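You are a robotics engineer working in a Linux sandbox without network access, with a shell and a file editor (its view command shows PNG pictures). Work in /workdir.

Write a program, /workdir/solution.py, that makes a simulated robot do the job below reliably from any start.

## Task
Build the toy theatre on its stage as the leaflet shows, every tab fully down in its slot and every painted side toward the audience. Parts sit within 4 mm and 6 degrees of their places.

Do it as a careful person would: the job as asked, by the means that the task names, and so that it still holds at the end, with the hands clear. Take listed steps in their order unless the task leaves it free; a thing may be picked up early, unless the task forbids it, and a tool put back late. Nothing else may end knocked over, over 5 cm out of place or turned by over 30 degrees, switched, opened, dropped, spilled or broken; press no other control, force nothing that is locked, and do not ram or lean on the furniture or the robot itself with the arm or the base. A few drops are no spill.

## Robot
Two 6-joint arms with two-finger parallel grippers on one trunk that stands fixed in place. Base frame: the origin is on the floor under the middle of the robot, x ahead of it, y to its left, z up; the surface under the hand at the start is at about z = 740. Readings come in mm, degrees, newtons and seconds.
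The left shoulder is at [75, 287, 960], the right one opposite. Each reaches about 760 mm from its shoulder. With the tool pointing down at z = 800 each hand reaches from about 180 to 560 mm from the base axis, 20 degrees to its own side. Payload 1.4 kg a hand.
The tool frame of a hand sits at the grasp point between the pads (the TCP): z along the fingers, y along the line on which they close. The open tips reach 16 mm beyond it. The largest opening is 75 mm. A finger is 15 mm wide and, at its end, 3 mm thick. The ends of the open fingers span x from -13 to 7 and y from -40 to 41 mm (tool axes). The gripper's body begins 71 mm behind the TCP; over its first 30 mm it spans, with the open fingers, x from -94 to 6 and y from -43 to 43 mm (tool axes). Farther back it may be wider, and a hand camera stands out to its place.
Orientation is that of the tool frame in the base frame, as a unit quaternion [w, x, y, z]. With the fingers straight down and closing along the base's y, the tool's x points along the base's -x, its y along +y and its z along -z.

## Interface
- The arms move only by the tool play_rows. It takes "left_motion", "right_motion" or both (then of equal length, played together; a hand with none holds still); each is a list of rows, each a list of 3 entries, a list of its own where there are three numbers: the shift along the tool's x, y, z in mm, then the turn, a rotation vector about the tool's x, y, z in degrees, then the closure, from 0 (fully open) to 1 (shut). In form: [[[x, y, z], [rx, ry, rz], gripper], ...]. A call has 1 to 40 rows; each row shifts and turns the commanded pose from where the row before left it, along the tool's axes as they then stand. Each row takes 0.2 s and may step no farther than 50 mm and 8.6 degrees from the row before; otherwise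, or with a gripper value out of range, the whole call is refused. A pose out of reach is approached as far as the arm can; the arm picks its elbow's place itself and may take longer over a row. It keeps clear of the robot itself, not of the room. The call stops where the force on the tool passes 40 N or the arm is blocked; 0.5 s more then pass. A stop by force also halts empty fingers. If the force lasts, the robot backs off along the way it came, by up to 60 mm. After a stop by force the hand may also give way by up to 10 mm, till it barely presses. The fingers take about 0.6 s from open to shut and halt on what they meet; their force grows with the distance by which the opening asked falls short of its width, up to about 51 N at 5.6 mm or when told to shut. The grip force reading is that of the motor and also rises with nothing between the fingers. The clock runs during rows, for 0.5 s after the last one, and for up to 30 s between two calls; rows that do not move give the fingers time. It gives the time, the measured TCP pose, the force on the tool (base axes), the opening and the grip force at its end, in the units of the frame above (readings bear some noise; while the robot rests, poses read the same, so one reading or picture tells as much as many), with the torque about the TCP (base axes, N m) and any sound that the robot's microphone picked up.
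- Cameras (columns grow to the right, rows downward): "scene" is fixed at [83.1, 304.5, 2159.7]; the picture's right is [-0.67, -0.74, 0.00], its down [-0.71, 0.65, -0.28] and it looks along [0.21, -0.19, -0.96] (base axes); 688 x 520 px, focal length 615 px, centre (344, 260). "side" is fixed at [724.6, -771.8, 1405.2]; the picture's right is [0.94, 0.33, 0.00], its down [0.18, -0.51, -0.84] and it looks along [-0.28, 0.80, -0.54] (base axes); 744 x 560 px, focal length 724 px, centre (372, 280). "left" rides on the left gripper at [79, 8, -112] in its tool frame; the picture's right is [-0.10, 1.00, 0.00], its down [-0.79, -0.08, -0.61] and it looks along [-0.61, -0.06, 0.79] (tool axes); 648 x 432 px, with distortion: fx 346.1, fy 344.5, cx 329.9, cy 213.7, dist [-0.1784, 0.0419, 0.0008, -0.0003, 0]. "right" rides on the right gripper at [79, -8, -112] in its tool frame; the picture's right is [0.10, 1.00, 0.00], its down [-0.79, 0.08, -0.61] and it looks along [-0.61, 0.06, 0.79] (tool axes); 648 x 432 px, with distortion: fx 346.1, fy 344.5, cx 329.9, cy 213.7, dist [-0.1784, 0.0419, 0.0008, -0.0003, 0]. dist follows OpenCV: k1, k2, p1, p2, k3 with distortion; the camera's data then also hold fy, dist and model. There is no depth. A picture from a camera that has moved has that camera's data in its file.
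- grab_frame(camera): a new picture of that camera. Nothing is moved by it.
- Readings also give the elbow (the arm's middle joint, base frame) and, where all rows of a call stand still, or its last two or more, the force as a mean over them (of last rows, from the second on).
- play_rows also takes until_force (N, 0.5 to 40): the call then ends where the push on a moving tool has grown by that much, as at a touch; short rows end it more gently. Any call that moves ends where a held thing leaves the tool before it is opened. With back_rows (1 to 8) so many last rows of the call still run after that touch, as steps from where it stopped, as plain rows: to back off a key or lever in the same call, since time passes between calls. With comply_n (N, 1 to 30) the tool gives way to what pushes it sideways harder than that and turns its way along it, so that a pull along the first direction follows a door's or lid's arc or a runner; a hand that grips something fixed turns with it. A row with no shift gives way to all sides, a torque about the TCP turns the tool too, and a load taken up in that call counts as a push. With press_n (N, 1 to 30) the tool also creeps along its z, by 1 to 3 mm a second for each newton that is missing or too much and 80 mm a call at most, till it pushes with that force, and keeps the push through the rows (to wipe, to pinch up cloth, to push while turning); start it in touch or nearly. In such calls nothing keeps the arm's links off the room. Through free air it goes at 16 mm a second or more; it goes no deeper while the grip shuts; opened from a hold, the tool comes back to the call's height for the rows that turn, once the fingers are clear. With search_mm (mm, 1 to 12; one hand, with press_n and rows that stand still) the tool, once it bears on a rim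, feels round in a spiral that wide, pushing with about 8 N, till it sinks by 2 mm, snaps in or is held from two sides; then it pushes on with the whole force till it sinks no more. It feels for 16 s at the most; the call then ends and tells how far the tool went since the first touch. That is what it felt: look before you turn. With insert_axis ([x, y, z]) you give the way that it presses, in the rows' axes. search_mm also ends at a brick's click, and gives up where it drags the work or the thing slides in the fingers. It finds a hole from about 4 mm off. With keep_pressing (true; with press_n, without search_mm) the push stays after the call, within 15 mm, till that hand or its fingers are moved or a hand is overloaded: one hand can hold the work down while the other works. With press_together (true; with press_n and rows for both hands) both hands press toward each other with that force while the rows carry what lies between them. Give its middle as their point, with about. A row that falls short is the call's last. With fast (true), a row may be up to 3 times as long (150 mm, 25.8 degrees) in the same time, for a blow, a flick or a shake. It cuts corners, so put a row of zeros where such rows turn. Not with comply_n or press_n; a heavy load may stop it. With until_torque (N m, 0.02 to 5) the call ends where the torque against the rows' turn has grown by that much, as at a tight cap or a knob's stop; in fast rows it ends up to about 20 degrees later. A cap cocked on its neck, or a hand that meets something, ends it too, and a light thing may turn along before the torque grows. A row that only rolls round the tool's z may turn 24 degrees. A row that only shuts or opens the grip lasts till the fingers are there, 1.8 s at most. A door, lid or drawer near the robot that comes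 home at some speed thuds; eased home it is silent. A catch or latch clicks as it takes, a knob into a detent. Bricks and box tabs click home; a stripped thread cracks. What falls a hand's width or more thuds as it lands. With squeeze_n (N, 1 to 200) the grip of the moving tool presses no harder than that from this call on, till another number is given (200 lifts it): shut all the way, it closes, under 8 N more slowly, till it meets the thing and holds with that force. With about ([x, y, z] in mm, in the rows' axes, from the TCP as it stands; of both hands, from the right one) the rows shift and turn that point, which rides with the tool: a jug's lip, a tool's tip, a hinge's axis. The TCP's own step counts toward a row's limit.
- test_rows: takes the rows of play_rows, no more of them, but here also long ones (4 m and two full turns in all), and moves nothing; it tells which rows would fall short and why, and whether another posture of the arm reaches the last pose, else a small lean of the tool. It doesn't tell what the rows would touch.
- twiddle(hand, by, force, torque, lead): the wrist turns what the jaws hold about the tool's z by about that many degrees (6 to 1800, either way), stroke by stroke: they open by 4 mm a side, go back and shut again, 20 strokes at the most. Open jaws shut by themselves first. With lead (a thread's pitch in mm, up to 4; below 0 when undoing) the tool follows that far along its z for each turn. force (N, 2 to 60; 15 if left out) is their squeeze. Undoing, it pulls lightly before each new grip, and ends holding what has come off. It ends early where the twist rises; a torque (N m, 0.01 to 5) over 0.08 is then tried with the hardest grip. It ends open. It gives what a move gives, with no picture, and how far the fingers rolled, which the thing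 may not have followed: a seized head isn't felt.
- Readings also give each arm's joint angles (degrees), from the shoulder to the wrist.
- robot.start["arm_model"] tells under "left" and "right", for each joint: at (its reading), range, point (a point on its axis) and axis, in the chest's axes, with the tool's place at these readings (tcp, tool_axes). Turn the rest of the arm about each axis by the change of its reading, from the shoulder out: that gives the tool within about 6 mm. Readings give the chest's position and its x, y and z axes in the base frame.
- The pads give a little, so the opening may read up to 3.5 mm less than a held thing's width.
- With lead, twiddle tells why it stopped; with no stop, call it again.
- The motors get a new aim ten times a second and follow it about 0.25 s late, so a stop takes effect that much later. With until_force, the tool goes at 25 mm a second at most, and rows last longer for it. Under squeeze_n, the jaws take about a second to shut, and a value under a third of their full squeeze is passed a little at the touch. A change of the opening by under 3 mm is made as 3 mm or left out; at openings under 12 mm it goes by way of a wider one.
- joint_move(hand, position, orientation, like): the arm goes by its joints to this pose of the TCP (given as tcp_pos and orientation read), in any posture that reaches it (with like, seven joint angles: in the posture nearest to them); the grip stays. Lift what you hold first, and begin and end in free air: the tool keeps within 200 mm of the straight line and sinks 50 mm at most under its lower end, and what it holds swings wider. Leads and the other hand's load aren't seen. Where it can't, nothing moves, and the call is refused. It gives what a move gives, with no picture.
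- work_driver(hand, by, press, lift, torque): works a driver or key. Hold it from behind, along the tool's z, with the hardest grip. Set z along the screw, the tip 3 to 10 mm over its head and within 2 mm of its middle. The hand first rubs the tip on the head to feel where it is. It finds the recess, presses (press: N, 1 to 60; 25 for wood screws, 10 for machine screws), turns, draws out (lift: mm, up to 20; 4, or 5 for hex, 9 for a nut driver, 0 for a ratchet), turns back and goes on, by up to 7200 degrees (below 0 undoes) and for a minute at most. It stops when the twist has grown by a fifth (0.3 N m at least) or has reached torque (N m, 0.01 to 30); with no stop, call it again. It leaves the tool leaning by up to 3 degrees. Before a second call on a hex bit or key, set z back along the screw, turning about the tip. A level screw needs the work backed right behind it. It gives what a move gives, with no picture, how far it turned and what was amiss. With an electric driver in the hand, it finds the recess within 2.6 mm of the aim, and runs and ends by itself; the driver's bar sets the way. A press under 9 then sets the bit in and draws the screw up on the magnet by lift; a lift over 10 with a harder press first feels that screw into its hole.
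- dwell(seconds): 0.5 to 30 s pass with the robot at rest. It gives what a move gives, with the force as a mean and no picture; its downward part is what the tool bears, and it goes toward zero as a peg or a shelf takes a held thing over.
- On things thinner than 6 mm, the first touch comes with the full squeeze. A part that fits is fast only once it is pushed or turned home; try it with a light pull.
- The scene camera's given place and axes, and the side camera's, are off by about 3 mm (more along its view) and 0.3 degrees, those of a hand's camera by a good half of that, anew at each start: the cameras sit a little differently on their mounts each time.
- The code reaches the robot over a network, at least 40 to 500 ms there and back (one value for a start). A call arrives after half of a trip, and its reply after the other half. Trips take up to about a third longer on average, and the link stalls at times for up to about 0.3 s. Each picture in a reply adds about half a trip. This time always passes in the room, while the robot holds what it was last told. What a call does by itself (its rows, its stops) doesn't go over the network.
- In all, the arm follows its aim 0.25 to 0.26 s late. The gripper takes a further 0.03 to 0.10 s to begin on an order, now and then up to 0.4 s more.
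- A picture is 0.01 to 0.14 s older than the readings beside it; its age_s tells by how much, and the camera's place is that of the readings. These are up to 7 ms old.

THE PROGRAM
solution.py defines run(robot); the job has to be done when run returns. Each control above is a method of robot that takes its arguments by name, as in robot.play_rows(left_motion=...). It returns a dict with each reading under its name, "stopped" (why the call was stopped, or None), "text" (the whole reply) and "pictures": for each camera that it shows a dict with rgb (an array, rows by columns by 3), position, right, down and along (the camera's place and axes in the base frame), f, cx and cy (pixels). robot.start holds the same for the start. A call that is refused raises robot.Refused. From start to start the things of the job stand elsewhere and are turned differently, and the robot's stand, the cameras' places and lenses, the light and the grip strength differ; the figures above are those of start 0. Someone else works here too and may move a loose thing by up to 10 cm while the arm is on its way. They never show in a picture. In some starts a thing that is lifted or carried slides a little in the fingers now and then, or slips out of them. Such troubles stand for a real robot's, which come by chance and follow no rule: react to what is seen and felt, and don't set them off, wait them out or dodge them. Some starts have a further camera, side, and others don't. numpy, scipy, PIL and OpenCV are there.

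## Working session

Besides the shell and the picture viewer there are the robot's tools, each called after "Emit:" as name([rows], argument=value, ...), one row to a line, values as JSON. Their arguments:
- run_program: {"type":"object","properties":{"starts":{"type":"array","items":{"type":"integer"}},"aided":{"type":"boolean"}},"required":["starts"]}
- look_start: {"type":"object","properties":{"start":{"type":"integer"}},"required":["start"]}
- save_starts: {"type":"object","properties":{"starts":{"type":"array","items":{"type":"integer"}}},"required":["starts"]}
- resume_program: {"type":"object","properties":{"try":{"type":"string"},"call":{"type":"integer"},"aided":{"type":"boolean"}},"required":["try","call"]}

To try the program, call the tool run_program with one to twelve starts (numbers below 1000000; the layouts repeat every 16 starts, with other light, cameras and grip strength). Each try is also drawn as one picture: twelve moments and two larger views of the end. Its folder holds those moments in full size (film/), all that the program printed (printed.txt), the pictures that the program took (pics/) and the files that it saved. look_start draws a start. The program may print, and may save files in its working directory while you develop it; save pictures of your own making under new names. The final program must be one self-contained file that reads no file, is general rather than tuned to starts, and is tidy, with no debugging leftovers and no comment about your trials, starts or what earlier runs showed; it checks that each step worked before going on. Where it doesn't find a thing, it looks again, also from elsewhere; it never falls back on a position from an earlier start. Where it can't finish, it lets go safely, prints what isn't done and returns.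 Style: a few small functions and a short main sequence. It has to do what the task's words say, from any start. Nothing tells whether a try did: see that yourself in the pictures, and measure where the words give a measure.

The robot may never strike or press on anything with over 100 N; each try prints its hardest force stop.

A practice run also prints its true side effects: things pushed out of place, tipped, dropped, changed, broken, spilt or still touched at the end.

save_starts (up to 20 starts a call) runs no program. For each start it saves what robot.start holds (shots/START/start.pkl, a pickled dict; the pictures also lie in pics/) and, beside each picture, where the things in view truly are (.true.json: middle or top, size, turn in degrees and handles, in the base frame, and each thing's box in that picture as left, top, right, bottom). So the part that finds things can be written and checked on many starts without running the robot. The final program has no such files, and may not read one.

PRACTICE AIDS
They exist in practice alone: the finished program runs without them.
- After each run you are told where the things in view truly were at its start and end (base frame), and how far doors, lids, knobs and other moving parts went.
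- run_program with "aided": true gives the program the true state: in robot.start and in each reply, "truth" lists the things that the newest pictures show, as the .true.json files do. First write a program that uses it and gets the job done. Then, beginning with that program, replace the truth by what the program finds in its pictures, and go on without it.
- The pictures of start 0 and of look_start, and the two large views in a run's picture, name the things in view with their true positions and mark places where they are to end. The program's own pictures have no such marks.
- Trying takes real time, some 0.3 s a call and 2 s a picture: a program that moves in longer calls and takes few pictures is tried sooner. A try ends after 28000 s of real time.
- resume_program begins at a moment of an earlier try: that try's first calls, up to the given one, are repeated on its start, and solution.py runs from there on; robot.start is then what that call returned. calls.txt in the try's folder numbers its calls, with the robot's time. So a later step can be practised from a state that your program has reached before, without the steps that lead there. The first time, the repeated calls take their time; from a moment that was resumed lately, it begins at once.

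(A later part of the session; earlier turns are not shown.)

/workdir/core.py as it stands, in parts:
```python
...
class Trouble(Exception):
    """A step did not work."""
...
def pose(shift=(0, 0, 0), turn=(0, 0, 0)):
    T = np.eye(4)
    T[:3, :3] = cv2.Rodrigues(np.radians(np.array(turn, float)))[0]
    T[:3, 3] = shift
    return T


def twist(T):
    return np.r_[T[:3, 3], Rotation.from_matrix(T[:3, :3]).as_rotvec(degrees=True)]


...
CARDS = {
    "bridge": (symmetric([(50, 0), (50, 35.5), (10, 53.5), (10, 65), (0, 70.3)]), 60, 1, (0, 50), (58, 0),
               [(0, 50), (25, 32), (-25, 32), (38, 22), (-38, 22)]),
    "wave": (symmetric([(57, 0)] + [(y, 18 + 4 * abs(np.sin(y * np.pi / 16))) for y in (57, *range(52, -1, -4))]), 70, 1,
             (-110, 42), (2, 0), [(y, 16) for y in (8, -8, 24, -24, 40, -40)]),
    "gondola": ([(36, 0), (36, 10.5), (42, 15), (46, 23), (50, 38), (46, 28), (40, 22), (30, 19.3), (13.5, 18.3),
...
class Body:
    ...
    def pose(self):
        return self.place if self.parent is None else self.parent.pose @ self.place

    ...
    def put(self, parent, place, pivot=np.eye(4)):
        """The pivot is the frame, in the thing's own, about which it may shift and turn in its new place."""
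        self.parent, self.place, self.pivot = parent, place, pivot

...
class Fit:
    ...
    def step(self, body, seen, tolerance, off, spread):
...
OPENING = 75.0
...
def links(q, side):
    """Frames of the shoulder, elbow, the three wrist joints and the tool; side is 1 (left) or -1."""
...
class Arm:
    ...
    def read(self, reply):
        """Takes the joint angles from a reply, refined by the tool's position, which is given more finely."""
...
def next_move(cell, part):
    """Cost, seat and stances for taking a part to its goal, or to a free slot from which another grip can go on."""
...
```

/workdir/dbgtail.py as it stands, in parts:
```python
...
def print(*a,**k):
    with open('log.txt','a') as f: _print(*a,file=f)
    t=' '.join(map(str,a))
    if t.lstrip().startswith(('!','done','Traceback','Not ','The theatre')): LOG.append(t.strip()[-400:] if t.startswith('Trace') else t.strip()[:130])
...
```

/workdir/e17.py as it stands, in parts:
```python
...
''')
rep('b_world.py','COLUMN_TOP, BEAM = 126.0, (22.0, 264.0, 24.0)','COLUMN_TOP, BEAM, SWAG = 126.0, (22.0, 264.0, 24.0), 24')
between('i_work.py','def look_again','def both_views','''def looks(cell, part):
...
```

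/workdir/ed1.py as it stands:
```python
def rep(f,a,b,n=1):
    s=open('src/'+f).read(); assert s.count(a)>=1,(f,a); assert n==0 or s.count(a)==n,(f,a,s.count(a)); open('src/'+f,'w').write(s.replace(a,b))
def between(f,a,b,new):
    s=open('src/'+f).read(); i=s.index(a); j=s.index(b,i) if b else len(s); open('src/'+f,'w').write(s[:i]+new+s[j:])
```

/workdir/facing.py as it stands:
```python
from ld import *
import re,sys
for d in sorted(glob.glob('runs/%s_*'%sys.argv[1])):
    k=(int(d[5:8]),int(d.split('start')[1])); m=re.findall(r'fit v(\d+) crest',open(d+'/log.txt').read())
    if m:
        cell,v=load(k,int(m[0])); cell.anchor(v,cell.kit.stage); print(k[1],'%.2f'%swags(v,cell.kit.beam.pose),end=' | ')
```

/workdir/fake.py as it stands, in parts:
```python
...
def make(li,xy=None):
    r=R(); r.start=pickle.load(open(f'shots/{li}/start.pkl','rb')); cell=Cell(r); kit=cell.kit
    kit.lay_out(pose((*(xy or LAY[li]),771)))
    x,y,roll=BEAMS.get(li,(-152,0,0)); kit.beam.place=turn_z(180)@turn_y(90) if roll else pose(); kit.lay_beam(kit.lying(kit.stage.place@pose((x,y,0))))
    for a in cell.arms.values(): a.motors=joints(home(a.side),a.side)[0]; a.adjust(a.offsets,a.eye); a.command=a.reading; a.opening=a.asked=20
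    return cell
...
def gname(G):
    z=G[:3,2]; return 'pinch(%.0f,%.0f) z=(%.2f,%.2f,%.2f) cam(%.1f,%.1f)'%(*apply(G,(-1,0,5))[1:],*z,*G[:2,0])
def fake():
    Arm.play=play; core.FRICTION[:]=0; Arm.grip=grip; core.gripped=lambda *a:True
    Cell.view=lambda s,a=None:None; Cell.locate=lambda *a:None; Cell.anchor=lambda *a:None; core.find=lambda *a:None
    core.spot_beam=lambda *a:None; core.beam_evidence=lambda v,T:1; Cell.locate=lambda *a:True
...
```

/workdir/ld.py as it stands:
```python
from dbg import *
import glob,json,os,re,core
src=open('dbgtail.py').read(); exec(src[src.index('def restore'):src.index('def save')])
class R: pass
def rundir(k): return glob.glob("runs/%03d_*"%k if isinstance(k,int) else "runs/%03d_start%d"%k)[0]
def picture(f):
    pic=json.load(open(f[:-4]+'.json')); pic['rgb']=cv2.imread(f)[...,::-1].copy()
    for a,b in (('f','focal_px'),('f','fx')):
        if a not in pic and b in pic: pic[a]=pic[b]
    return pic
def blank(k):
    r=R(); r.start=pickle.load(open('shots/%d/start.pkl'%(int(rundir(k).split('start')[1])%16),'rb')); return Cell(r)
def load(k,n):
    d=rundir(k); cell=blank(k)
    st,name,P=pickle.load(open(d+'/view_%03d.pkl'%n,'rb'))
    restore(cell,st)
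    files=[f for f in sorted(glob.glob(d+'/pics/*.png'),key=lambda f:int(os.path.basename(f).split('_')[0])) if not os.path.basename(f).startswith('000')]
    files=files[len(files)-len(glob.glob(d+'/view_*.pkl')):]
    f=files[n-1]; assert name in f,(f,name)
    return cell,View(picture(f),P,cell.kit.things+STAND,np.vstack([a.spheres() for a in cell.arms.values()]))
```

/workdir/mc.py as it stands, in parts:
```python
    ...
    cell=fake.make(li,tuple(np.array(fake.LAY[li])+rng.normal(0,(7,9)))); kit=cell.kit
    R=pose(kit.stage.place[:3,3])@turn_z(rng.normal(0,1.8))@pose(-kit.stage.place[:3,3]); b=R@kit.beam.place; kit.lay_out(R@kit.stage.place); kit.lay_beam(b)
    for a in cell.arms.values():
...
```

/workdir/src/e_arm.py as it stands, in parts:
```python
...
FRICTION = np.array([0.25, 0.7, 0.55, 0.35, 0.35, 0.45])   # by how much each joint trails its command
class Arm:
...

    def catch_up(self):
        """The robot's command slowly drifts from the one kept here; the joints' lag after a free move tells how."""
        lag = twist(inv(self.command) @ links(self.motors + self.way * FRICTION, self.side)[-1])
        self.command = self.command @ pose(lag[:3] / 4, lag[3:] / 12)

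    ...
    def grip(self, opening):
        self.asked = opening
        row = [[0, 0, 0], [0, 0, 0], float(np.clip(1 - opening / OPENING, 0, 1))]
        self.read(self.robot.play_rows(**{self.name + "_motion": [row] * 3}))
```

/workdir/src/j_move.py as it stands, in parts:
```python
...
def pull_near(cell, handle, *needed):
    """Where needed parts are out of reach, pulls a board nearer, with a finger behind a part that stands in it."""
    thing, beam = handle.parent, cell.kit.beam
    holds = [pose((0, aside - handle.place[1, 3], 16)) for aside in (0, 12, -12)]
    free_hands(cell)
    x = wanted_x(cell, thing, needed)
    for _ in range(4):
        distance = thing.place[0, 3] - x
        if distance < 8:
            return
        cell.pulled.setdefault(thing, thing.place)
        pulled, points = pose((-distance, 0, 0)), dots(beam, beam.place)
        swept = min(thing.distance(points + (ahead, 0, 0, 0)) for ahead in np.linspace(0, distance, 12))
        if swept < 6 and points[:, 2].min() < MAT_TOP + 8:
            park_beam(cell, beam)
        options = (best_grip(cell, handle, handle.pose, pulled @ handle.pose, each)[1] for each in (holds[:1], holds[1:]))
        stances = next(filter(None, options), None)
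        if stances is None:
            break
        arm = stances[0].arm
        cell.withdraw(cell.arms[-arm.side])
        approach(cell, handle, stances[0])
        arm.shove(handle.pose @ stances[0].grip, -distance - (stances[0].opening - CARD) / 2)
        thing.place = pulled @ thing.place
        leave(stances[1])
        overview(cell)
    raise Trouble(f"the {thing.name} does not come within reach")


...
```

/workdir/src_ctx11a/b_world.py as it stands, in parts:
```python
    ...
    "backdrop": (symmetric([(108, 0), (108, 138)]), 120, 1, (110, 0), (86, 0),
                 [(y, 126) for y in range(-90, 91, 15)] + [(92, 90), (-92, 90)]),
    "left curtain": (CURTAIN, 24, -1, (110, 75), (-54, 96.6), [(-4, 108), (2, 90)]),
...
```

```bash
cd /workdir; grep -n "beam\|== pull\|shove\|spot" runs/038_start152/log.txt | grep -v "fit v\|find failed\|not seen" | cut -c1-170 | head -60; python3 facing.py 038
```

```text
8:       spot [-156.    0.  -22.    0.    0.   -0.]
18:beam t151 c42 p17 r174 [-152.7   -1.9  -22.     0.    -0.     0.5]
19:== pull right rack t151 c42 p17 r174
21:       shove -42 t202 c66 p18 r241 [-33.7  -1.4  -0.9]
26:       spot [-156.    0.  -22.    0.    0.   -0.]
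27:== pull left rack t218 c72 p19 r259
29:       shove -61 t254 c99 p20 r311 [-55.8  -1.9   0. ]
34:       spot [-156.    0.  -22.    0.    0.   -0.]
129:== pull stage t529 c195 p48 r767
131:       shove -49 t575 c221 p49 r829 [-46.2   3.3  -0.2]
136:       spot [-156.    0.  -22.    0.    0.   -0.]
483:       spot [-156.    0.  -22.    0.    0.    3.]
493:beam t1712 c579 p145 r2712 [-154.7   -1.7  -22.     0.    -0.     0.9]
494:   !TROUBLE the beam cannot be laid on a rack t1712 c579 p145 r2719 ['run', 'build', 'attempt', 'set_beam', 'park_beam']
495:set_beam beam: the beam cannot be laid on a rack
499:       spot [-156.    0.  -22.    0.    0.    3.]
503:       spot [-156.    0.  -22.    0.    0.    3.]
513:beam t1741 c584 p148 r2752 [-153.9   -2.7  -22.     0.    -0.     1.1]
514:   !TROUBLE the beam cannot be laid on a rack t1741 c584 p148 r2755 ['run', 'build', 'attempt', 'set_beam', 'park_beam']
515:set_beam beam: the beam cannot be laid on a rack
519:       spot [-156.    0.  -22.    0.    0.    3.]
523:       spot [-156.    8.  -22.    0.    0.    3.]
533:beam t1771 c589 p151 r2800 [-154.7   -1.3  -22.     0.    -0.     0.7]
534:   !TROUBLE the beam cannot be laid on a rack t1771 c589 p151 r2807 ['run', 'build', 'attempt', 'set_beam', 'park_beam']
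535:set_beam beam: the beam cannot be laid on a rack
539:       spot [-156.    0.  -22.    0.    0.    3.]
543:       spot [-156.    0.  -22.    0.    0.   -0.]
553:beam t1810 c595 p154 r2845 [-154.    -2.2  -22.     0.    -0.     1. ]
554:   !TROUBLE the beam cannot be laid on a rack t1810 c595 p154 r2853 ['run', 'build', 'attempt', 'set_beam', 'park_beam']
555:set_beam beam: the beam cannot be laid on a rack
559:       shove 56 t1856 c621 p155 r2900 [50.7  0.9 -0.8]
563:       shove 32 t1898 c643 p157 r2942 [27.3 -1.6 -1.1]
568:       spot [-156.    0.  -22.    0.    0.    3.]
569:Not in place: beam, crest
144 0.96 | 145 0.95 | 146 0.97 | 147 0.97 | 148 0.98 | 149 0.98 | 150 1.00 | 151 0.95 | 153 0.98 | 154 0.91 | 156 0.95 | 
```

View /workdir/runs/038_start152/film.png

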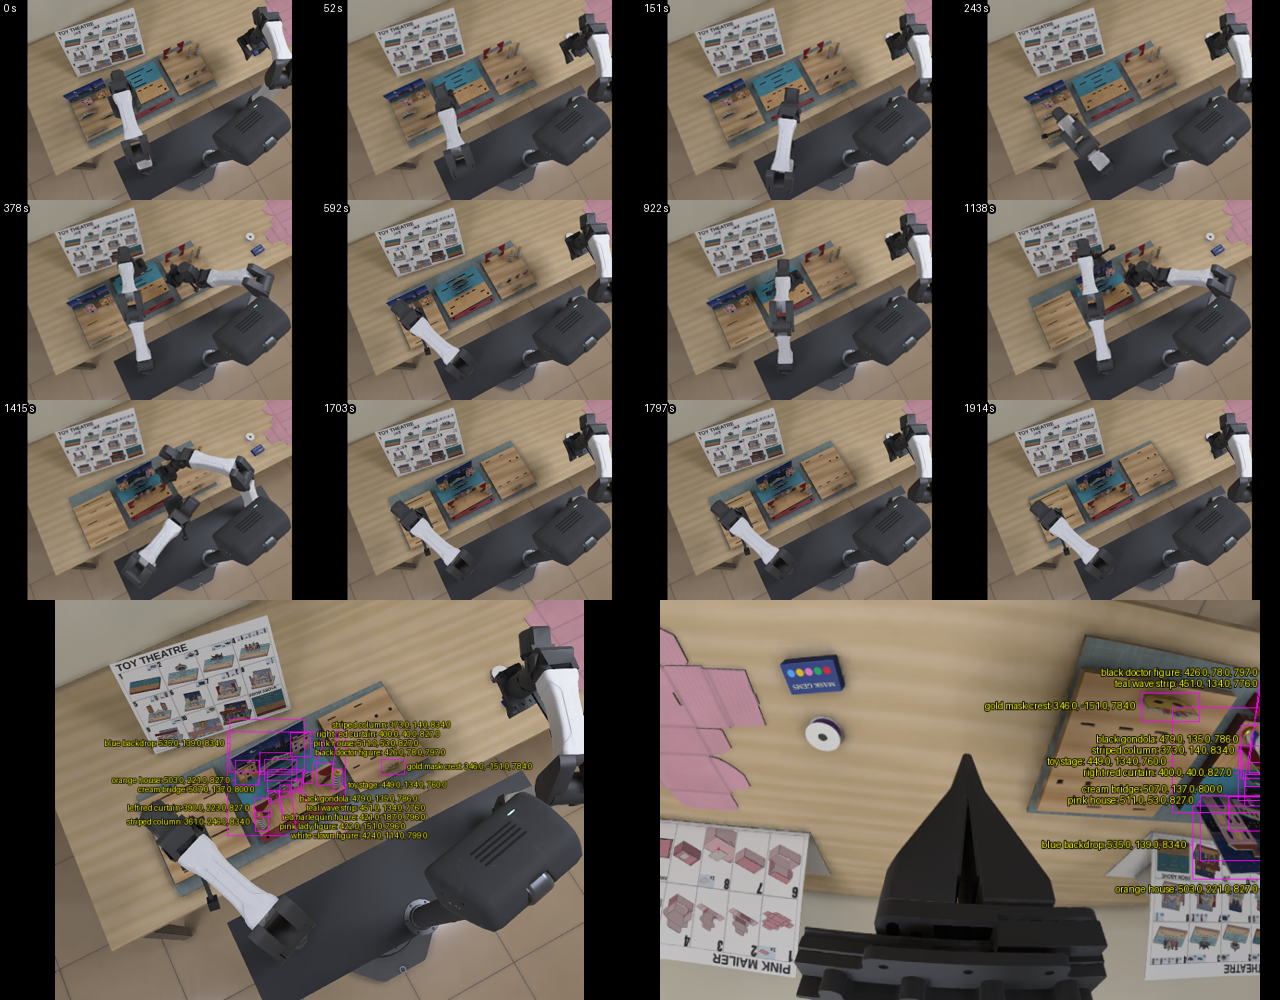

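```bash
cd /workdir; grep -n -B22 -A12 "stopped c478" runs/038_start148/log.txt | cut -c1-190; sed -n 474,481p runs/038_start148/calls.txt | cut -c1-200
```

```text
431-       loc v133 stage n107 0.91 at[ 2.  -4.4  1.7 -1.   0.3  0.1]
432-     fit v133 beam n237 0.89 mv[ 0.3 -0.1  0.3  0.  -0.3  0.4]
433-       tab 0.80 h 11.0 [-0.2 -0.8 -1.6 -0.3  0.4  0.1]
434-       tab 1.47 h 12.4 [ 0.9 -0.7  0.  -0.2 -0.1 -0.3]
435-       tab 0.54 h 12.9 [-0.1 -0.5  0.8  0.1 -0.1 -0.1]
436-       loc v135 stage n116 0.91 at[ 2.1 -4.5  2.  -0.9  0.3  0.1]
437-     fit v135 beam n233 0.92 mv[ 0.1  0.2 -0.4 -0.1 -0.3  0.3]
438-       tab 0.53 h 12.5 [-0.3 -0.3  0.4 -0.1  0.  -0.1]
439-       tab 0.43 h 1.6 [ -0.3   0.2 -10.5  -0.1   0.   -0.1]
440-       tab 0.43 h 1.6 [ -0.3   0.2 -10.5  -0.1   0.   -0.1]
441-       tab 0.43 h 1.6 [ -0.3   0.2 -10.5  -0.1   0.   -0.1]
442-       tab 2.45 h 1.2 [  2.1   2.  -11.6   0.4  -0.5  -0.2]
443-       grip 50.0 50.2
444-       loc v137 stage n98 0.88 at[ 2.2 -4.7  2.3 -1.   0.4  0.1]
445-     fit v137 beam n307 0.85 mv[-1.3  0.7  1.   0.3 -0.   0.3]
446-   released beam True [-1.3  0.7  1.   0.3 -0.   0.3]
447-       post 0.99
448-       loc v138 stage n116 0.90 at[-0.2 -0.3 -2.7 -0.2  0.6  0.3]
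449-     fit v138 beam n433 0.93 mv[ 1.3  0.1 -0.7 -0.2 -0.  -0. ]
450-== crest t1458 c472 p138 r2234
451-   pick crest t1458 c472 p138 r2234 right cost 4.9 pinch(0,27) z=(0.00,0.34,-0.94) open 29
452-       loc v139 right rack n139 0.90 at[-2.6 -1.8 -2.  -0.3  0.3 -0. ]
453:   !stopped c478 play_rows stopped in row 1 (right hand): the force on the tool passed its limit at 40 N (the readings are from after the stop); th
454-       grip 0 2.3
455-   insert t1477 c479 p139 r2257 beam [ 0.  0. 24.]
456-       post 0.68
457-       loc v140 stage n57 0.83 at[-0.2  3.   2.1  0.4 -0.  -0.1]
458-       loc v141 stage n85 0.84 at[ 2.3 -3.2  0.8 -0.6  0.1  0.2]
459-     fit v141 beam n444 0.84 mv[ 0.4  0.   0.2 -0.1 -0.  -0.2]
460-     fit v141 crest n105 0.76 mv[-0.2  2.   0.5 -0.8  0.1 -0.2]
461-       tab 0.31 h 16.9 [-0.3  0.3  4.9 -0.1  0.2 -0. ]
462-       loc v142 stage n85 0.90 at[-0.2  3.3  1.5  0.4 -0.  -0.1]
463-       loc v143 stage n92 0.87 at[ 2.  -2.6  0.5 -0.3  0.3  0.4]
464-     fit v143 beam n425 0.83 mv[-0.   0.8 -0.4 -0.3 -0.  -0.3]
465-     fit v143 crest n121 0.80 mv[-0.2  1.6 -0.9  0.4 -0.  -0.3]
474 1470.6 s play_rows
475 1470.7 s grab_frame
476 1472.5 s play_rows
477 1474.5 s play_rows
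478 1475.4 s play_rows
479 1477.4 s play_rows
480 1486.3 s play_rows
481 1492.9 s play_rows
```

```bash
cd /workdir; for a in "145 c450" "154 c239" "156 c94"; do set -- $a; echo "--- $1"; grep -B5 -A16 "stopped $2 " runs/038_start$1/log.txt | cut -c1-150; done
```

```text
--- 145
== beam t1404 c443 p131 r2283
   pick beam t1404 c443 p131 r2284 left cost 6.6 pinch(0,17) z=(0.00,-0.17,-0.98) open 50
     fit v132 beam n307 0.96 mv[-0.4  0.2  3.9 -0.5 -1.6 -0.4]
       grip 0 21.3
   insert t1427 c449 p132 r2305 stage [-82.5   0.2 126. ]
   !stopped c450 play_rows stopped in row 5 (left hand): the held thing left the tool; the commanded pose is now the measured one
   !TROUBLE stopped in row 5 (left hand): the held thing left the tool; the commanded pose is now the measured one t1430 c450 p132 r2308 ['set_part', 
set_beam beam: stopped in row 5 (left hand): the held thing left the tool; the commanded pose is now the measured one
       grip 0 0.0
       loc v133 stage n168 0.86 at[ 0.2  0.  -0.2  0.   0.   0. ]
       loc v133 left rack n281 0.97 at[-1.4 -0.  -0.2 -0.   0.1  0.1]
       loc v133 right rack n359 0.82 at[-1.5  0.3 -0.5  0.1  0.1 -0.3]
       spot [-148.    8.  -22.   -0.   -0.    0.]
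       loc v134 stage n165 0.86 at[ 0.2  0.  -0.2  0.   0.   0. ]
       loc v134 left rack n281 0.97 at[-1.4 -0.  -0.2 -0.   0.1  0.1]
       loc v134 right rack n356 0.81 at[-1.5  0.3 -0.5  0.1  0.1 -0.3]
       spot [-148.    8.  -22.   -0.   -0.   -3.]
       post 0.91
     fit v135 beam n313 0.81 mv[ -3.3 -11.3   2.2  -0.2   0.    2.7]
     fit v135 beam n377 0.95 mv[ 2.8 11.1  1.9  0.4  0.9  2.6]
     fit v135 beam n230 0.62 mv[ -2.9 -11.6  -2.2  -2.6   1.   -0.3]
     fit v135 beam n319 0.90 mv[-8.5  5.4  0.7  2.4  1.1 -0.9]
--- 154
   released wave True [ 1.  -0.7 -0.6 -0.6 -2.7  0. ]
== pull stage t626 c230 p47 r937
   pick beam t626 c230 p47 r942 left cost 6.8 pinch(-0,17) z=(0.00,-0.00,-1.00) open 50
     fit v48 beam n276 0.90 mv[-2.2  4.4  3.7  0.1 -0.4 -0.3]
       grip 0 21.4
   !stopped c239 play_rows stopped in row 7 (left hand): the held thing left the tool; the commanded pose is now the measured one
   !TROUBLE it has left the fingers t671 c239 p48 r975 ['attempt', 'pull_near', 'park_beam', 'pick', 'check_hold']
pull_near wave: it has left the fingers
       grip 0 0.0
       loc v49 stage n410 0.99 at[ 0.1 -0.4 -0.6  0.   0.1 -0. ]
       loc v49 left rack n234 0.98 at[-91.1  -1.4  -0.2  -0.    0.    0.1]
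       loc v49 right rack n226 0.83 at[-75.4   0.6  -5.1   0.    0.    0.1]
       spot [-156.   -0.  -22.   -0.   -0.    3.]
== pull stage t685 c243 p49 r990
   pick beam t685 c243 p49 r994 left cost 6.6 pinch(-0,17) z=(0.00,-0.17,-0.98) open 50
     fit v50 beam n264 0.95 mv[-0.2 -0.2  2.6 -0.1 -0.3 -3.3]
       grip 0 21.4
       grip 42.0 42.5
       loc v51 stage n240 0.97 at[-1.9 -3.3  0.7 -0.1  0.1 -0.2]
       shove -93 t787 c293 p51 r1133 [-86.8   1.8  -1.3]
       grip 15.0 15.3
       loc v52 stage n460 0.98 at[-81.8  -1.2  -0.8   0.    0.1   0.6]
--- 156
       spot [-180.   88.  -22.    0.   -0.   -0.]
== pull left rack t231 c86 p19 r302
   pick beam t231 c86 p19 r304 left cost 6.1 pinch(30,17) z=(-0.00,-0.77,-0.64) open 42
     fit v20 beam n269 0.97 mv[-0.6 -0.8 -0.6 -0.   0.2 -0.1]
       grip 0 21.5
   !stopped c94 play_rows stopped in row 11 (left hand): the held thing left the tool; the commanded pose is now the measured one
   !TROUBLE stopped in row 11 (left hand): the held thing left the tool; the commanded pose is now the measured one t260 c94 p20 r332 ['pull_near', 'p
pull_near wave: stopped in row 11 (left hand): the held thing left the tool; the commanded pose is now the measured one
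       grip 0 0.0
       loc v21 stage n530 1.00 at[-0.  -0.  -0.2 -0.   0.   0. ]
       loc v21 left rack n133 0.91 at[ 0.  -0.4 -0.  -0.   0.  -0.1]
       loc v21 right rack n210 0.92 at[-88.1   3.    0.1   0.   -0.    0.1]
       spot [-172.   56.  -22.   -0.   -0.    9.]
== pull left rack t273 c98 p21 r344
   pick beam t273 c98 p21 r346 left cost 6.0 pinch(30,17) z=(-0.00,-0.77,-0.64) open 42
     fit v22 beam n222 0.83 mv[  5.  -11.8  -3.5  -0.1   0.1   0.3]
     fit v23 beam n221 0.83 mv[-0.3 -0.1 -3.6 -0.1  0.3 -0. ]
       grip 0 23.3
       grip 42.0 42.5
       loc v24 left rack n98 0.93 at[-2.3  0.7 -1.5  0.3  0.4 -0. ]
       shove -110 t383 c154 p24 r531 [-104.7    0.    -1.4]
       grip 29.0 29.2
```

```bash
cd /workdir; cat > t98.py <<'EOF'
import glob,re,numpy as np
for d in sorted(glob.glob('runs/03[3478]_*')):
    L=open(d+'/log.txt').read().split('\n'); cur=None; out=[]
    for l in L:
        if l.startswith('   pick'): cur=re.match(r'\s+pick (.*?) t\d',l)[1]; ins=False
        if l.startswith('   insert'): ins=True; k=0
        if l.strip().startswith('grip') and not l.strip().startswith('grip 0') or l.startswith('   released'): ins=False
        if cur and 'left the' in l and 'TROUBLE' in l: out.append('OUT:'+cur)
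        m=re.match(r'\s+fit v(\d+) (.*?) n(\d+) ([\d.]+) .*mv\[(.*)\]',l)
        if m and cur and ins and m[2][:6]==cur[:6]:
            v=np.array(m[5].split(),float); k+=1
            if abs(v[2])>4.5 or abs(v[3])>4 or abs(v[1])>6: out.append('%s#%d(y%.0f z%.0f r%.0f)'%(cur,k,v[1],v[2],v[3]))
    print(d[5:],' '.join(out))
EOF
python3 t98.py; grep -B8 -A6 "left the" runs/037_start136/log.txt | cut -c1-160 | head -40
```

```text
033_start101 
033_start105 
033_start106 beam#1(y6 z-2 r-1)
033_start108 left column#1(y-2 z8 r0)
033_start109 doctor#1(y2 z2 r6) right column#2(y3 z7 r2) right column#5(y-0 z-5 r-0)
033_start110 OUT:beam
033_start96 
033_start98 pink house#1(y-2 z-6 r0)
034_start116 
034_start117 backdrop#1(y-10 z-3 r1)
034_start119 lady#1(y2 z-0 r4) backdrop#1(y-2 z-7 r0) left column#1(y-3 z9 r-1)
034_start121 bridge#2(y-0 z-8 r-1) wave#1(y-0 z-4 r5) clown#2(y-1 z-0 r6) clown#3(y1 z-0 r-6) pink house#1(y0 z-7 r3) right curtain#1(y1 z-6 r-1)
034_start122 
034_start124 
034_start125 
034_start126 
037_start128 bridge#1(y1 z-6 r3) lady#2(y0 z-0 r5) pink house#1(y-7 z-4 r-2) pink house#2(y-8 z-5 r-4) backdrop#1(y-3 z-11 r-0)
037_start129 backdrop#1(y-5 z-9 r0) beam#1(y-23 z-2 r-1)
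037_start130 
037_start131 left column#1(y-3 z10 r-1) left column#2(y-9 z-5 r-1) left column#3(y9 z5 r1)
037_start133 lady#1(y3 z-0 r4) right curtain#1(y1 z-6 r-1)
037_start134 lady#1(y1 z-1 r5)
037_start135 clown#1(y-0 z1 r-5) clown#3(y-0 z0 r8) backdrop#1(y-2 z-5 r0) left column#1(y-0 z8 r-0) beam#1(y12 z-1 r-1)
037_start136 bridge#2(y1 z-6 r1) OUT:backdrop backdrop#1(y4 z12 r0)
037_start138 bridge#1(y-1 z-6 r-1)
037_start139 doctor#1(y1 z1 r7) doctor#2(y0 z2 r-6) doctor#3(y-0 z-2 r5) left column#1(y-3 z10 r-1)
037_start140 clown#3(y1 z-0 r-4) left column#1(y-0 z8 r-0)
037_start143 
038_start144 
038_start145 clown#1(y2 z2 r6) OUT:beam beam#1(y-11 z2 r-0) beam#2(y11 z2 r0) beam#3(y-12 z-2 r-3) beam#5(y-11 z-2 r0) beam#8(y13 z2 r-3)
038_start146 
038_start147 left column#1(y-3 z9 r-1)
038_start148 
038_start149 doctor#1(y2 z2 r6) doctor#2(y0 z0 r-5)
038_start150 doctor#2(y-0 z-1 r6)
038_start151 backdrop#1(y-2 z-7 r0) left curtain#1(y5 z-6 r-2) left column#1(y1 z10 r-0)
038_start152 bridge#1(y-3 z-13 r-1) backdrop#1(y-1 z-7 r0) left column#1(y-2 z8 r-1)
038_start153 
038_start154 OUT:beam clown#2(y-0 z-0 r4)
038_start156 OUT:beam right curtain#1(y8 z-6 r2) left column#1(y0 z9 r0)
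       loc v93 stage n136 0.92 at[-37.9   3.4  -0.4   0.4   0.2  -0.1]
     fit v93 orange h n200 0.88 mv[ 0.3  0.2 -0.7 -0.1 -0.1 -0.3]
   released orange house True [ 0.3  0.2 -0.7 -0.1 -0.1 -0.3]
== backdrop t1146 c398 p93 r1307
   pick backdrop t1146 c398 p93 r1308 left cost 7.5 pinch(-90,126) z=(0.00,-0.34,-0.94) open 29
       loc v94 left rack n196 0.72 at[-44.4  -0.2   3.4   0.5  -0.4   0.2]
       grip 0 2.2
   insert t1163 c404 p94 r1319 stage [86.  0.  0.]
   !stopped c407 play_rows stopped in row 7 (left hand): the held thing left the tool; the commanded pose is now the measured one
   !TROUBLE stopped in row 7 (left hand): the held thing left the tool; the commanded pose is now the measured one t1180 c407 p94 r1337 ['set_part', 'carry', 'i
set_part backdrop: stopped in row 7 (left hand): the held thing left the tool; the commanded pose is now the measured one
       grip 0 0.0
       loc v95 stage n250 0.94 at[-34.8   2.6  -0.   -0.    0.   -0.1]
       loc v95 left rack n162 0.94 at[-44.4  -1.4   0.1   0.    0.   -0. ]
       loc v95 right rack n221 0.80 at[-23.6  -0.5  -2.9  -0.   -0.    0.2]
       spot [-60.  280.   -4.9   0.   -0.    0. ]
== backdrop t1194 c411 p95 r1351
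```

```bash
cd /workdir; sed -n '/== beam t15/,/== crest/p' runs/038_start145/log.txt | cut -c1-130 | head -70; grep -n "options" src/*.py
```

```text
src/e_arm.py:50:    def play(self, commands, **options):
src/e_arm.py:62:            reply = self.robot.play_rows(**{self.name + "_motion": rows[first:first + 40]}, **options)
src/e_arm.py:72:    def follow(self, path, **options):
src/e_arm.py:79:        return self.play(commands, **options)
src/j_move.py:119:    options = [start - LEEWAY] * (thing is stage) + [near, near - 15, near - 30]
src/j_move.py:120:    return min((min(max(x, start - FARTHEST), now) for x in options),
src/j_move.py:139:        options = (best_grip(cell, handle, handle.pose, pulled @ handle.pose, each)[1] for each in (holds[:1], holds[1:]))
src/j_move.py:140:        stances = next(filter(None, options), None)
```

```bash
cd /workdir; sed -n '/stopped c450/,/== crest/p' runs/038_start145/log.txt | tail -n +24 | cut -c1-130 | head -80
```

```text
   pick beam t1459 c458 p135 r2354 left cost 6.5 pinch(0,17) z=(0.00,-0.17,-0.98) open 50
     fit v136 beam n290 0.95 mv[ 0.9  1.3  3.7 -0.6 -2.1  0.1]
       grip 0 21.6
   insert t1484 c464 p136 r2374 stage [-82.5   0.2 126. ]
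       post 0.77
       loc v137 stage n81 0.85 at[-0.3 -2.4  1.9 -0.5  0.1 -0.3]
       loc v138 stage n107 0.90 at[ 3.   2.1  1.6  0.4  0.1 -0.3]
     fit v138 beam n336 0.84 mv[-0.  -1.4 -0.4 -0.  -0.1 -0.2]
       tab 0.53 h 12.2 [-0.4  0.4 -0.1  0.1 -0.1 -0.1]
       loc v139 stage n85 0.85 at[ 0.7 -1.5  2.  -0.6  0.1 -0.1]
       loc v140 stage n111 0.89 at[ 2.9  2.2  1.9  0.5  0.1 -0.2]
     fit v140 beam n377 0.83 mv[-0.   0.4  0.  -0.1 -0.1 -0.2]
       tab 1.60 h 12.1 [-1.2 -0.1 -0.1  0.1 -0.1 -0.2]
       tab 0.68 h 13.2 [ 0.5  0.5  1.   0.1  0.  -0.1]
       loc v141 stage n81 0.81 at[-0.1 -2.4  1.7 -0.6  0.1 -0.3]
       loc v142 stage n109 0.90 at[ 2.8  2.3  2.3  0.4  0.1 -0.3]
     fit v142 beam n342 0.84 mv[-0.  -0.3 -0.1  0.  -0.1 -0.2]
       tab 1.32 h 13.4 [ 1.2  1.   1.1  0.1 -0.   0.1]
       tab 1.20 h 13.2 [-0.8  0.3  0.9 -0.2  0.2 -0.2]
       tab 0.67 h 12.8 [-0.5 -0.5  0.6 -0.1 -0.   0.1]
       loc v143 stage n83 0.85 at[ 0.  -2.8  1.8 -0.6  0.1 -0.3]
       loc v144 stage n105 0.92 at[ 3.1  2.7  2.   0.5  0.1 -0.2]
     fit v144 beam n332 0.81 mv[ 0.   0.2  0.  -0.1 -0.1 -0.2]
       tab 0.73 h 12.8 [-0.6 -0.   0.6 -0.1 -0.1  0. ]
       tab 1.50 h 1.5 [ -1.3   0.3 -10.5  -0.    0.    0.1]
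       tab 1.50 h 1.5 [ -1.3   0.3 -10.5  -0.    0.    0.1]
       tab 1.50 h 1.5 [ -1.3   0.3 -10.5  -0.    0.    0.1]
       tab 1.28 h 0.3 [  1.   -0.4 -11.8  -0.   -0.5   0.1]
       grip 50.0 50.4
       loc v145 stage n87 0.83 at[ 1.8 -0.9  2.2 -0.5  0.   0. ]
       loc v146 stage n113 0.92 at[ 2.8  2.6  2.5  0.5  0.1 -0.2]
     fit v146 beam n562 0.85 mv[-0.1 -0.2 -0.  -0.  -0.   0. ]
   released beam True [-0.1 -0.2 -0.  -0.  -0.   0. ]
       post 0.98
       loc v147 stage n142 0.87 at[ 0.4 -1.6  0.3 -0.5  0.1  0.3]
     fit v147 beam n361 0.92 mv[-0.3 -0.1  0.6  0.2 -0.   0.2]
== crest t1568 c492 p147 r2521
```

```bash
cd /workdir; cat > e19.py <<'EOF'
from ed1 import *
between('e_arm.py','    def play(self, commands, **options):','    def catch_up(self):','''    def send(self, steps, end):
        """Plays steps that lead the command to this end; returns why the arm stopped early, if it did."""
        rows = [[step[:3].tolist(), step[3:].tolist(), float(np.clip(1 - self.asked / OPENING, 0, 1))] for step in steps]
        for first in range(0, len(rows), 40):
            reply = self.robot.play_rows(**{self.name + "_motion": rows[first:first + 40]})
            self.read(reply)
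            reason = reply["stopped"] or next((key for key in reply if "out of reach" in key), None)
            if reason:
                self.command = self.reading
                if "other arm" in str(reply.get(reason)):
                    raise Trouble("the other arm is in the way")
                return reason
        self.command = end

    def play(self, commands):
        """Commands these joint angles, one to a row."""
        steps, T = [], self.command
        for q in commands:
            goal = links(np.clip(q - self.offsets, self.limits[:, 0] + 0.5, self.limits[:, 1] - 0.5), self.side)[-1]
            move = twist(inv(T) @ goal)
            for left in range(int(max(norm(move[:3]) / 48, norm(move[3:]) / 8.3)) + 1, 0, -1):
                steps.append(twist(inv(T) @ goal) / left)
                T = T @ pose(steps[-1][:3], steps[-1][3:])
        return self.send(steps, T)

    def follow(self, path):
        """Runs along joint angles, commanding each joint ahead by its friction."""
        commands, previous = [], self.q
        for q in path:
            self.way = np.clip(self.way + (q - previous) / 0.15, -1, 1)
            commands.append(q + self.way * FRICTION)
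            previous = q
        return self.play(commands)

''')
rep('e_arm.py','''        row = [[0, 0, 0], [0, 0, 0], float(np.clip(1 - opening / OPENING, 0, 1))]
        self.read(self.robot.play_rows(**{self.name + "_motion": [row] * 3}))
''','''        if self.send(np.zeros((3, 6)), self.command):
            self.send(np.zeros((3, 6)), self.command)
''')
rep('j_move.py','if swept < 6 and','if swept < (25 if thing is cell.kit.stage else 6) and')
EOF
python3 e19.py; ./build.sh; cat fake.py; grep -h "stopped c" runs/03[3478]*/log.txt | cut -c1-140 | sed 's/c[0-9]* //; s/row [0-9]*//' | sort | uniq -c;  grep -h "  ! c" runs/03[3478]*/log.txt | cut -c1-170 | sed 's/c[0-9]* //' | sort | uniq -c | sort -rn | head
```

```text
"""offline stand-in for the robot: perfect arms, no pictures"""
from dbg import *
import core
LAY=[(485,40),(388,21),(490,-4),(392,112),(388,46),(446,-85),(429,57),(480,154),(484,132),(439,-2),(523,52),(439,112),(529,111),(431,18),(386,22),(377,71)]
BEAMS={5:(-218,118,1),7:(-215,160,1),12:(-172,82,0),4:(-180,-32,0),13:(-152,0,0)}
class R: pass
def make(li,xy=None):
    r=R(); r.start=pickle.load(open(f'shots/{li}/start.pkl','rb')); cell=Cell(r); kit=cell.kit
    kit.lay_out(pose((*(xy or LAY[li]),771)))
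    x,y,roll=BEAMS.get(li,(-152,0,0)); kit.beam.place=turn_z(180)@turn_y(90) if roll else pose(); kit.lay_beam(kit.lying(kit.stage.place@pose((x,y,0))))
    for a in cell.arms.values(): a.motors=joints(home(a.side),a.side)[0]; a.adjust(a.offsets,a.eye); a.command=a.reading; a.opening=a.asked=20
    return cell
def play(self,commands,**o):
    self.rows=getattr(self,'rows',0)+len(commands); self.motors=commands[-1]; self.opening=self.asked; self.adjust(self.offsets,self.eye)
def grip(self,o): self.asked=self.opening=o
def gname(G):
    z=G[:3,2]; return 'pinch(%.0f,%.0f) z=(%.2f,%.2f,%.2f) cam(%.1f,%.1f)'%(*apply(G,(-1,0,5))[1:],*z,*G[:2,0])
def fake():
    Arm.play=play; core.FRICTION[:]=0; Arm.grip=grip; core.gripped=lambda *a:True
    Cell.view=lambda s,a=None:None; Cell.locate=lambda *a:None; Cell.anchor=lambda *a:None; core.find=lambda *a:None
    core.spot_beam=lambda *a:None; core.beam_evidence=lambda v,T:1; Cell.locate=lambda *a:True
if __name__=='__main__':
  import sys,traceback
  fake(); Q=[0]; V='-v' in sys.argv
  for li in map(int,[a for a in sys.argv[1:] if a[0]!='-']):
    cell=make(li); print('layout',li,LAY[li],end='\n' if V else ' '); kit=cell.kit
    o=core.next_move
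    def np_(cell,part):
        t=time.time(); r=o(cell,part); c,(h,s),st=r
        if st is None: return r
        arm,G=st[0].arm,st[0].grip
        if Q[0]: pass
        elif V: print('  %-14s'%part.name,arm.name,'->',h.name,s[:2,3],'cost %.1f'%c,gname(G),'open',[x.opening for x in st],'%.1fs'%(time.time()-t),end=' ')
        else: print('%s:%s%.0f'%(part.name[:4] if ' ' not in part.name else part.name[0]+part.name.split()[1][:3],arm.name[0].upper(),c),end=' ')
        return r
    core.next_move=np_
    for f,n,*more in [(lambda c,p:inspect_beam(c),'beam')]+[s for s in STEPS if len(s)>1]+[(lambda c,b: b in c.pulled and push_back(c,b),b) for b in kit.boards]+[(straighten,'backdrop')]:
        t=time.time(); r0=[getattr(a,'rows',0) for a in cell.arms.values()]; p=kit.parts.get(n,n)
        try:
            b=p.parent; x0=b and b.place[0,3]; b0=kit.beam.place; Q[0]=f is pull_near; f(cell,p,*[kit.parts[m] for m in more])
            if f is pull_near and x0!=b.place[0,3]: print('[pull %s %.0f%s]'%(b.name,x0-b.place[0,3],' parked' if norm(b0-kit.beam.place)>5 else ''),end=' ')
        except Trouble as e:
            print('\n   !!',f.__name__,p.name,'TROUBLE',e,[fr.name for fr in traceback.extract_tb(e.__traceback__)][1:],end=' ')
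            if f in(set_part,set_beam): p.put(*kit.goal(p))
            for a in cell.arms.values(): a.motors=joints(home(a.side),a.side)[0]; a.adjust(a.offsets,a.eye)
        if V: print('| %.1fs rows'%(time.time()-t),[getattr(a,'rows',0)-x for a,x in zip(cell.arms.values(),r0)])
    core.next_move=o; print(flush=True)
      5    !stopped play_rows stopped in  (left hand): the held thing left the tool; the commanded pose is now the measured one
      1    !stopped play_rows stopped in  (right hand): the force on the tool passed its limit at 40 N (the readings are from after the st
      1    ! heard thud
```

```bash
cd /workdir; sed -i 's/b=R@kit.beam.place;/b=R@pose((-rng.uniform(-2,6),0,0))@kit.beam.place;/' mc.py; cat > t99.py <<'EOF'
from dbg import *
import fake,core
fake.fake()
for li in range(16):
    cell=fake.make(li); kit=cell.kit
    x=kit.stage.place[0,3]
    kit.stage.place=pose((min(0,max(432-x,-120) if x>500 else -36 if x>436 else 0),0,0))@kit.stage.place
    r=kit.racks[1]; r.place=pose((min(0,398-r.place[0,3]),0,0))@r.place
    for n in CARDS:
        if n=='backdrop': break
        kit.parts[n].put(*kit.parts[n].goal)
    p=kit.parts['backdrop']; out=[]
    for z in (126,118,110):
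        p.holds=[pose((0,y,z)) for y in range(-90,91,15)]+[pose((0,y,90)) for y in (92,-92)]
        c,seat,st=next_move(cell,p); out.append('z%d %.1f %s o%d,%d'%(z,c,st and fake.gname(st[0].grip)[:36],st[0].opening,st[1].opening) if st else 'none')
    print(li,' | '.join(out),flush=True)
EOF
python3 t99.py
```

```text
0 z126 20.8 pinch(0,126) z=(0.00,-0.34,-0.94) ca o29,29 | z118 19.4 pinch(15,118) z=(0.00,-0.34,-0.94) c o29,29 | z110 20.7 pinch(30,110) z=(0.00,-0.34,-0.94) c o29,21
1 z126 12.3 pinch(0,126) z=(0.00,-0.50,-0.87) ca o29,29 | z118 12.4 pinch(0,118) z=(0.00,-0.50,-0.87) ca o29,29 | z110 12.5 pinch(0,110) z=(0.00,-0.50,-0.87) ca o29,29
2 z126 19.0 pinch(15,126) z=(0.00,-0.50,-0.87) c o29,29 | z118 19.8 pinch(30,118) z=(0.00,-0.50,-0.87) c o29,21 | z110 22.5 pinch(75,110) z=(0.00,-0.34,-0.94) c o29,29
3 z126 11.6 pinch(0,126) z=(0.00,-0.34,-0.94) ca o29,29 | z118 11.7 pinch(0,118) z=(0.00,-0.34,-0.94) ca o29,29 | z110 11.9 pinch(0,110) z=(0.00,-0.17,-0.98) ca o29,29
4 z126 11.9 pinch(0,126) z=(0.00,-0.50,-0.87) ca o29,29 | z118 12.1 pinch(0,118) z=(0.00,-0.50,-0.87) ca o29,29 | z110 12.2 pinch(0,110) z=(0.00,-0.50,-0.87) ca o29,29
5 z126 15.9 pinch(15,126) z=(0.00,-0.77,-0.64) c o29,29 | z118 15.8 pinch(15,118) z=(0.00,-0.77,-0.64) c o29,29 | z110 15.8 pinch(15,110) z=(0.00,-0.77,-0.64) c o29,29
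6 z126 16.2 pinch(-15,126) z=(0.00,-0.34,-0.94)  o29,29 | z118 15.6 pinch(0,118) z=(0.00,-0.34,-0.94) ca o29,29 | z110 16.8 pinch(0,110) z=(0.00,-0.17,-0.98) ca o29,29
7 z126 23.3 pinch(92,90) z=(0.00,-0.00,-1.00) ca o29,15 | z118 23.3 pinch(92,90) z=(0.00,-0.00,-1.00) ca o29,15 | z110 23.3 pinch(92,90) z=(0.00,-0.00,-1.00) ca o29,15
8 z126 24.0 pinch(92,90) z=(0.00,-0.00,-1.00) ca o29,15 | z118 21.5 pinch(-75,118) z=(0.00,-0.34,-0.94)  o29,29 | z110 24.0 pinch(92,90) z=(0.00,-0.00,-1.00) ca o29,15
9 z126 15.0 pinch(30,126) z=(0.00,-0.34,-0.94) c o29,29 | z118 14.2 pinch(0,118) z=(0.00,-0.64,-0.77) ca o29,29 | z110 14.3 pinch(0,110) z=(0.00,-0.64,-0.77) ca o29,29
10 z126 16.3 pinch(-15,126) z=(0.00,-0.34,-0.94)  o29,29 | z118 15.7 pinch(0,118) z=(0.00,-0.34,-0.94) ca o29,29 | z110 17.7 pinch(15,110) z=(0.00,-0.17,-0.98) c o29,29
11 z126 14.3 pinch(0,126) z=(0.00,-0.17,-0.98) ca o29,29 | z118 13.9 pinch(0,118) z=(0.00,-0.17,-0.98) ca o29,29 | z110 14.3 pinch(0,110) z=(0.00,-0.17,-0.98) ca o29,29
12 z126 19.0 pinch(-75,126) z=(0.00,-0.34,-0.94)  o29,29 | z118 18.3 pinch(-30,118) z=(0.00,-0.17,-0.98)  o29,29 | z110 17.6 pinch(-15,110) z=(0.00,-0.17,-0.98)  o29,29
13 z126 16.2 pinch(0,126) z=(0.00,-0.34,-0.94) ca o29,29 | z118 15.9 pinch(0,118) z=(0.00,-0.34,-0.94) ca o29,29 | z110 17.1 pinch(-15,110) z=(0.00,-0.64,-0.77)  o29,29
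14 z126 12.1 pinch(0,126) z=(0.00,-0.50,-0.87) ca o29,29 | z118 12.2 pinch(0,118) z=(0.00,-0.50,-0.87) ca o29,29 | z110 12.4 pinch(0,110) z=(0.00,-0.50,-0.87) ca o29,29
15 z126 11.0 pinch(0,126) z=(0.00,-0.34,-0.94) ca o29,29 | z118 11.2 pinch(0,118) z=(0.00,-0.34,-0.94) ca o29,29 | z110 11.4 pinch(0,110) z=(0.00,-0.34,-0.94) ca o29,29
```

```bash
cd /workdir; python3 - <<'EOF'
from ed1 import *
rep('b_world.py','[(y, 126) for y in range(-90, 91, 15)]','[(y, 118) for y in range(-90, 91, 15)]')
EOF
./build.sh; (OMP_NUM_THREADS=1 timeout 560 python3 mc.py 600 24 > mc_a.txt &) ; OMP_NUM_THREADS=1 timeout 560 python3 mc.py 700 20 0 2 7 8 10 12 > mc_b.txt; sleep 5; cat mc_a.txt mc_b.txt
```

```text
600 L8 [r 450>420] [l 463>398] [s 481>445] 34s
601 L9 [l 414>398] 19s
602 L10 [r 489>420] [l 512>398] bridge:21 [s 526>432] 21s
603 L11 [l 410>398] 17s
604 L12 [r 493>420] [l 491>398] [s 517>432] left curtain:20 left column:19 18s
605 L13 [l 418>398] 18s
606 L14  12s
607 L15  12s
608 L0 [l 473>398] [s 484>432] 23s
609 L1  13s
610 L2 [r 481>420] [l 477>398] [s 504>432] 24s
611 L3  14s
612 L4  15s
613 L5  20s
614 L6  15s
615 L7 [r 446>420] [l 439>398] [s 468>432] backdrop:19 36s
616 L8 [r 445>420] [l 477>368] [s 486>432] left curtain:22 25s
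617 L9 [l 415>383] 20s
618 L10 [r 492>420] [l 495>398] [s 519>432] 22s
619 L11 left column:20 18s
620 L12 [r 508>420] [l 505>398] bridge:21 [s 532>432] left curtain:23 25s
621 L13  16s
622 L14  13s
623 L15  13s
700 L10 [r 504>420] [l 492>398] [s 523>432] 24s
701 L12 [r 514>420] [l 502>398] bridge:20 [s 533>432] left column:20 22s
702 L0 [r 464>420] [l 443>398] [s 479>443] 29s
703 L2 [r 468>420] [l 468>383] [s 493>432] 26s
704 L7 [r 457>420] [l 451>398] [s 479>443] 35s
705 L8 [r 470>420] [l 462>398] [s 491>432] 28s
706 L10 [r 501>420] [l 498>398] [s 525>432] 24s
707 L12 [r 519>420] [l 487>398] [s 528>432] 28s
708 L0 [l 485>383] [s 491>432] 21s
709 L2 [r 483>420] [l 440>398] [s 487>451] 24s
710 L7 [r 441>420] [l 460>398] [s 475>439] 32s
711 L8 [r 463>420] [l 451>398] [s 482>446] 32s
712 L10 [r 487>420] [l 485>398] [s 511>432] 23s
713 L12 [r 492>420] [l 492>398] [s 517>432] 24s
714 L0 [r 468>420] [l 458>398] [s 488>432] backdrop:19 26s
715 L2 [r 464>420] [l 462>383] [s 488>452] 26s
716 L7 [r 470>420] 
   !!pull_near wave: the beam cannot be laid on a rack ['park_beam'] [s 486>450] 
   !!set_part backdrop: no grip reaches both its place and its goal ['carry'] 28s
717 L8 [r 457>420] [l 471>398] [s 489>432] 30s
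718 L10 [r 508>420] [l 503>398] [s 530>432] 22s
719 L12 [r 526>420] [l 514>398] 
   !!set_part bridge: no grip reaches both its place and its goal ['carry'] [s 545>432] left curtain:21 25s
```

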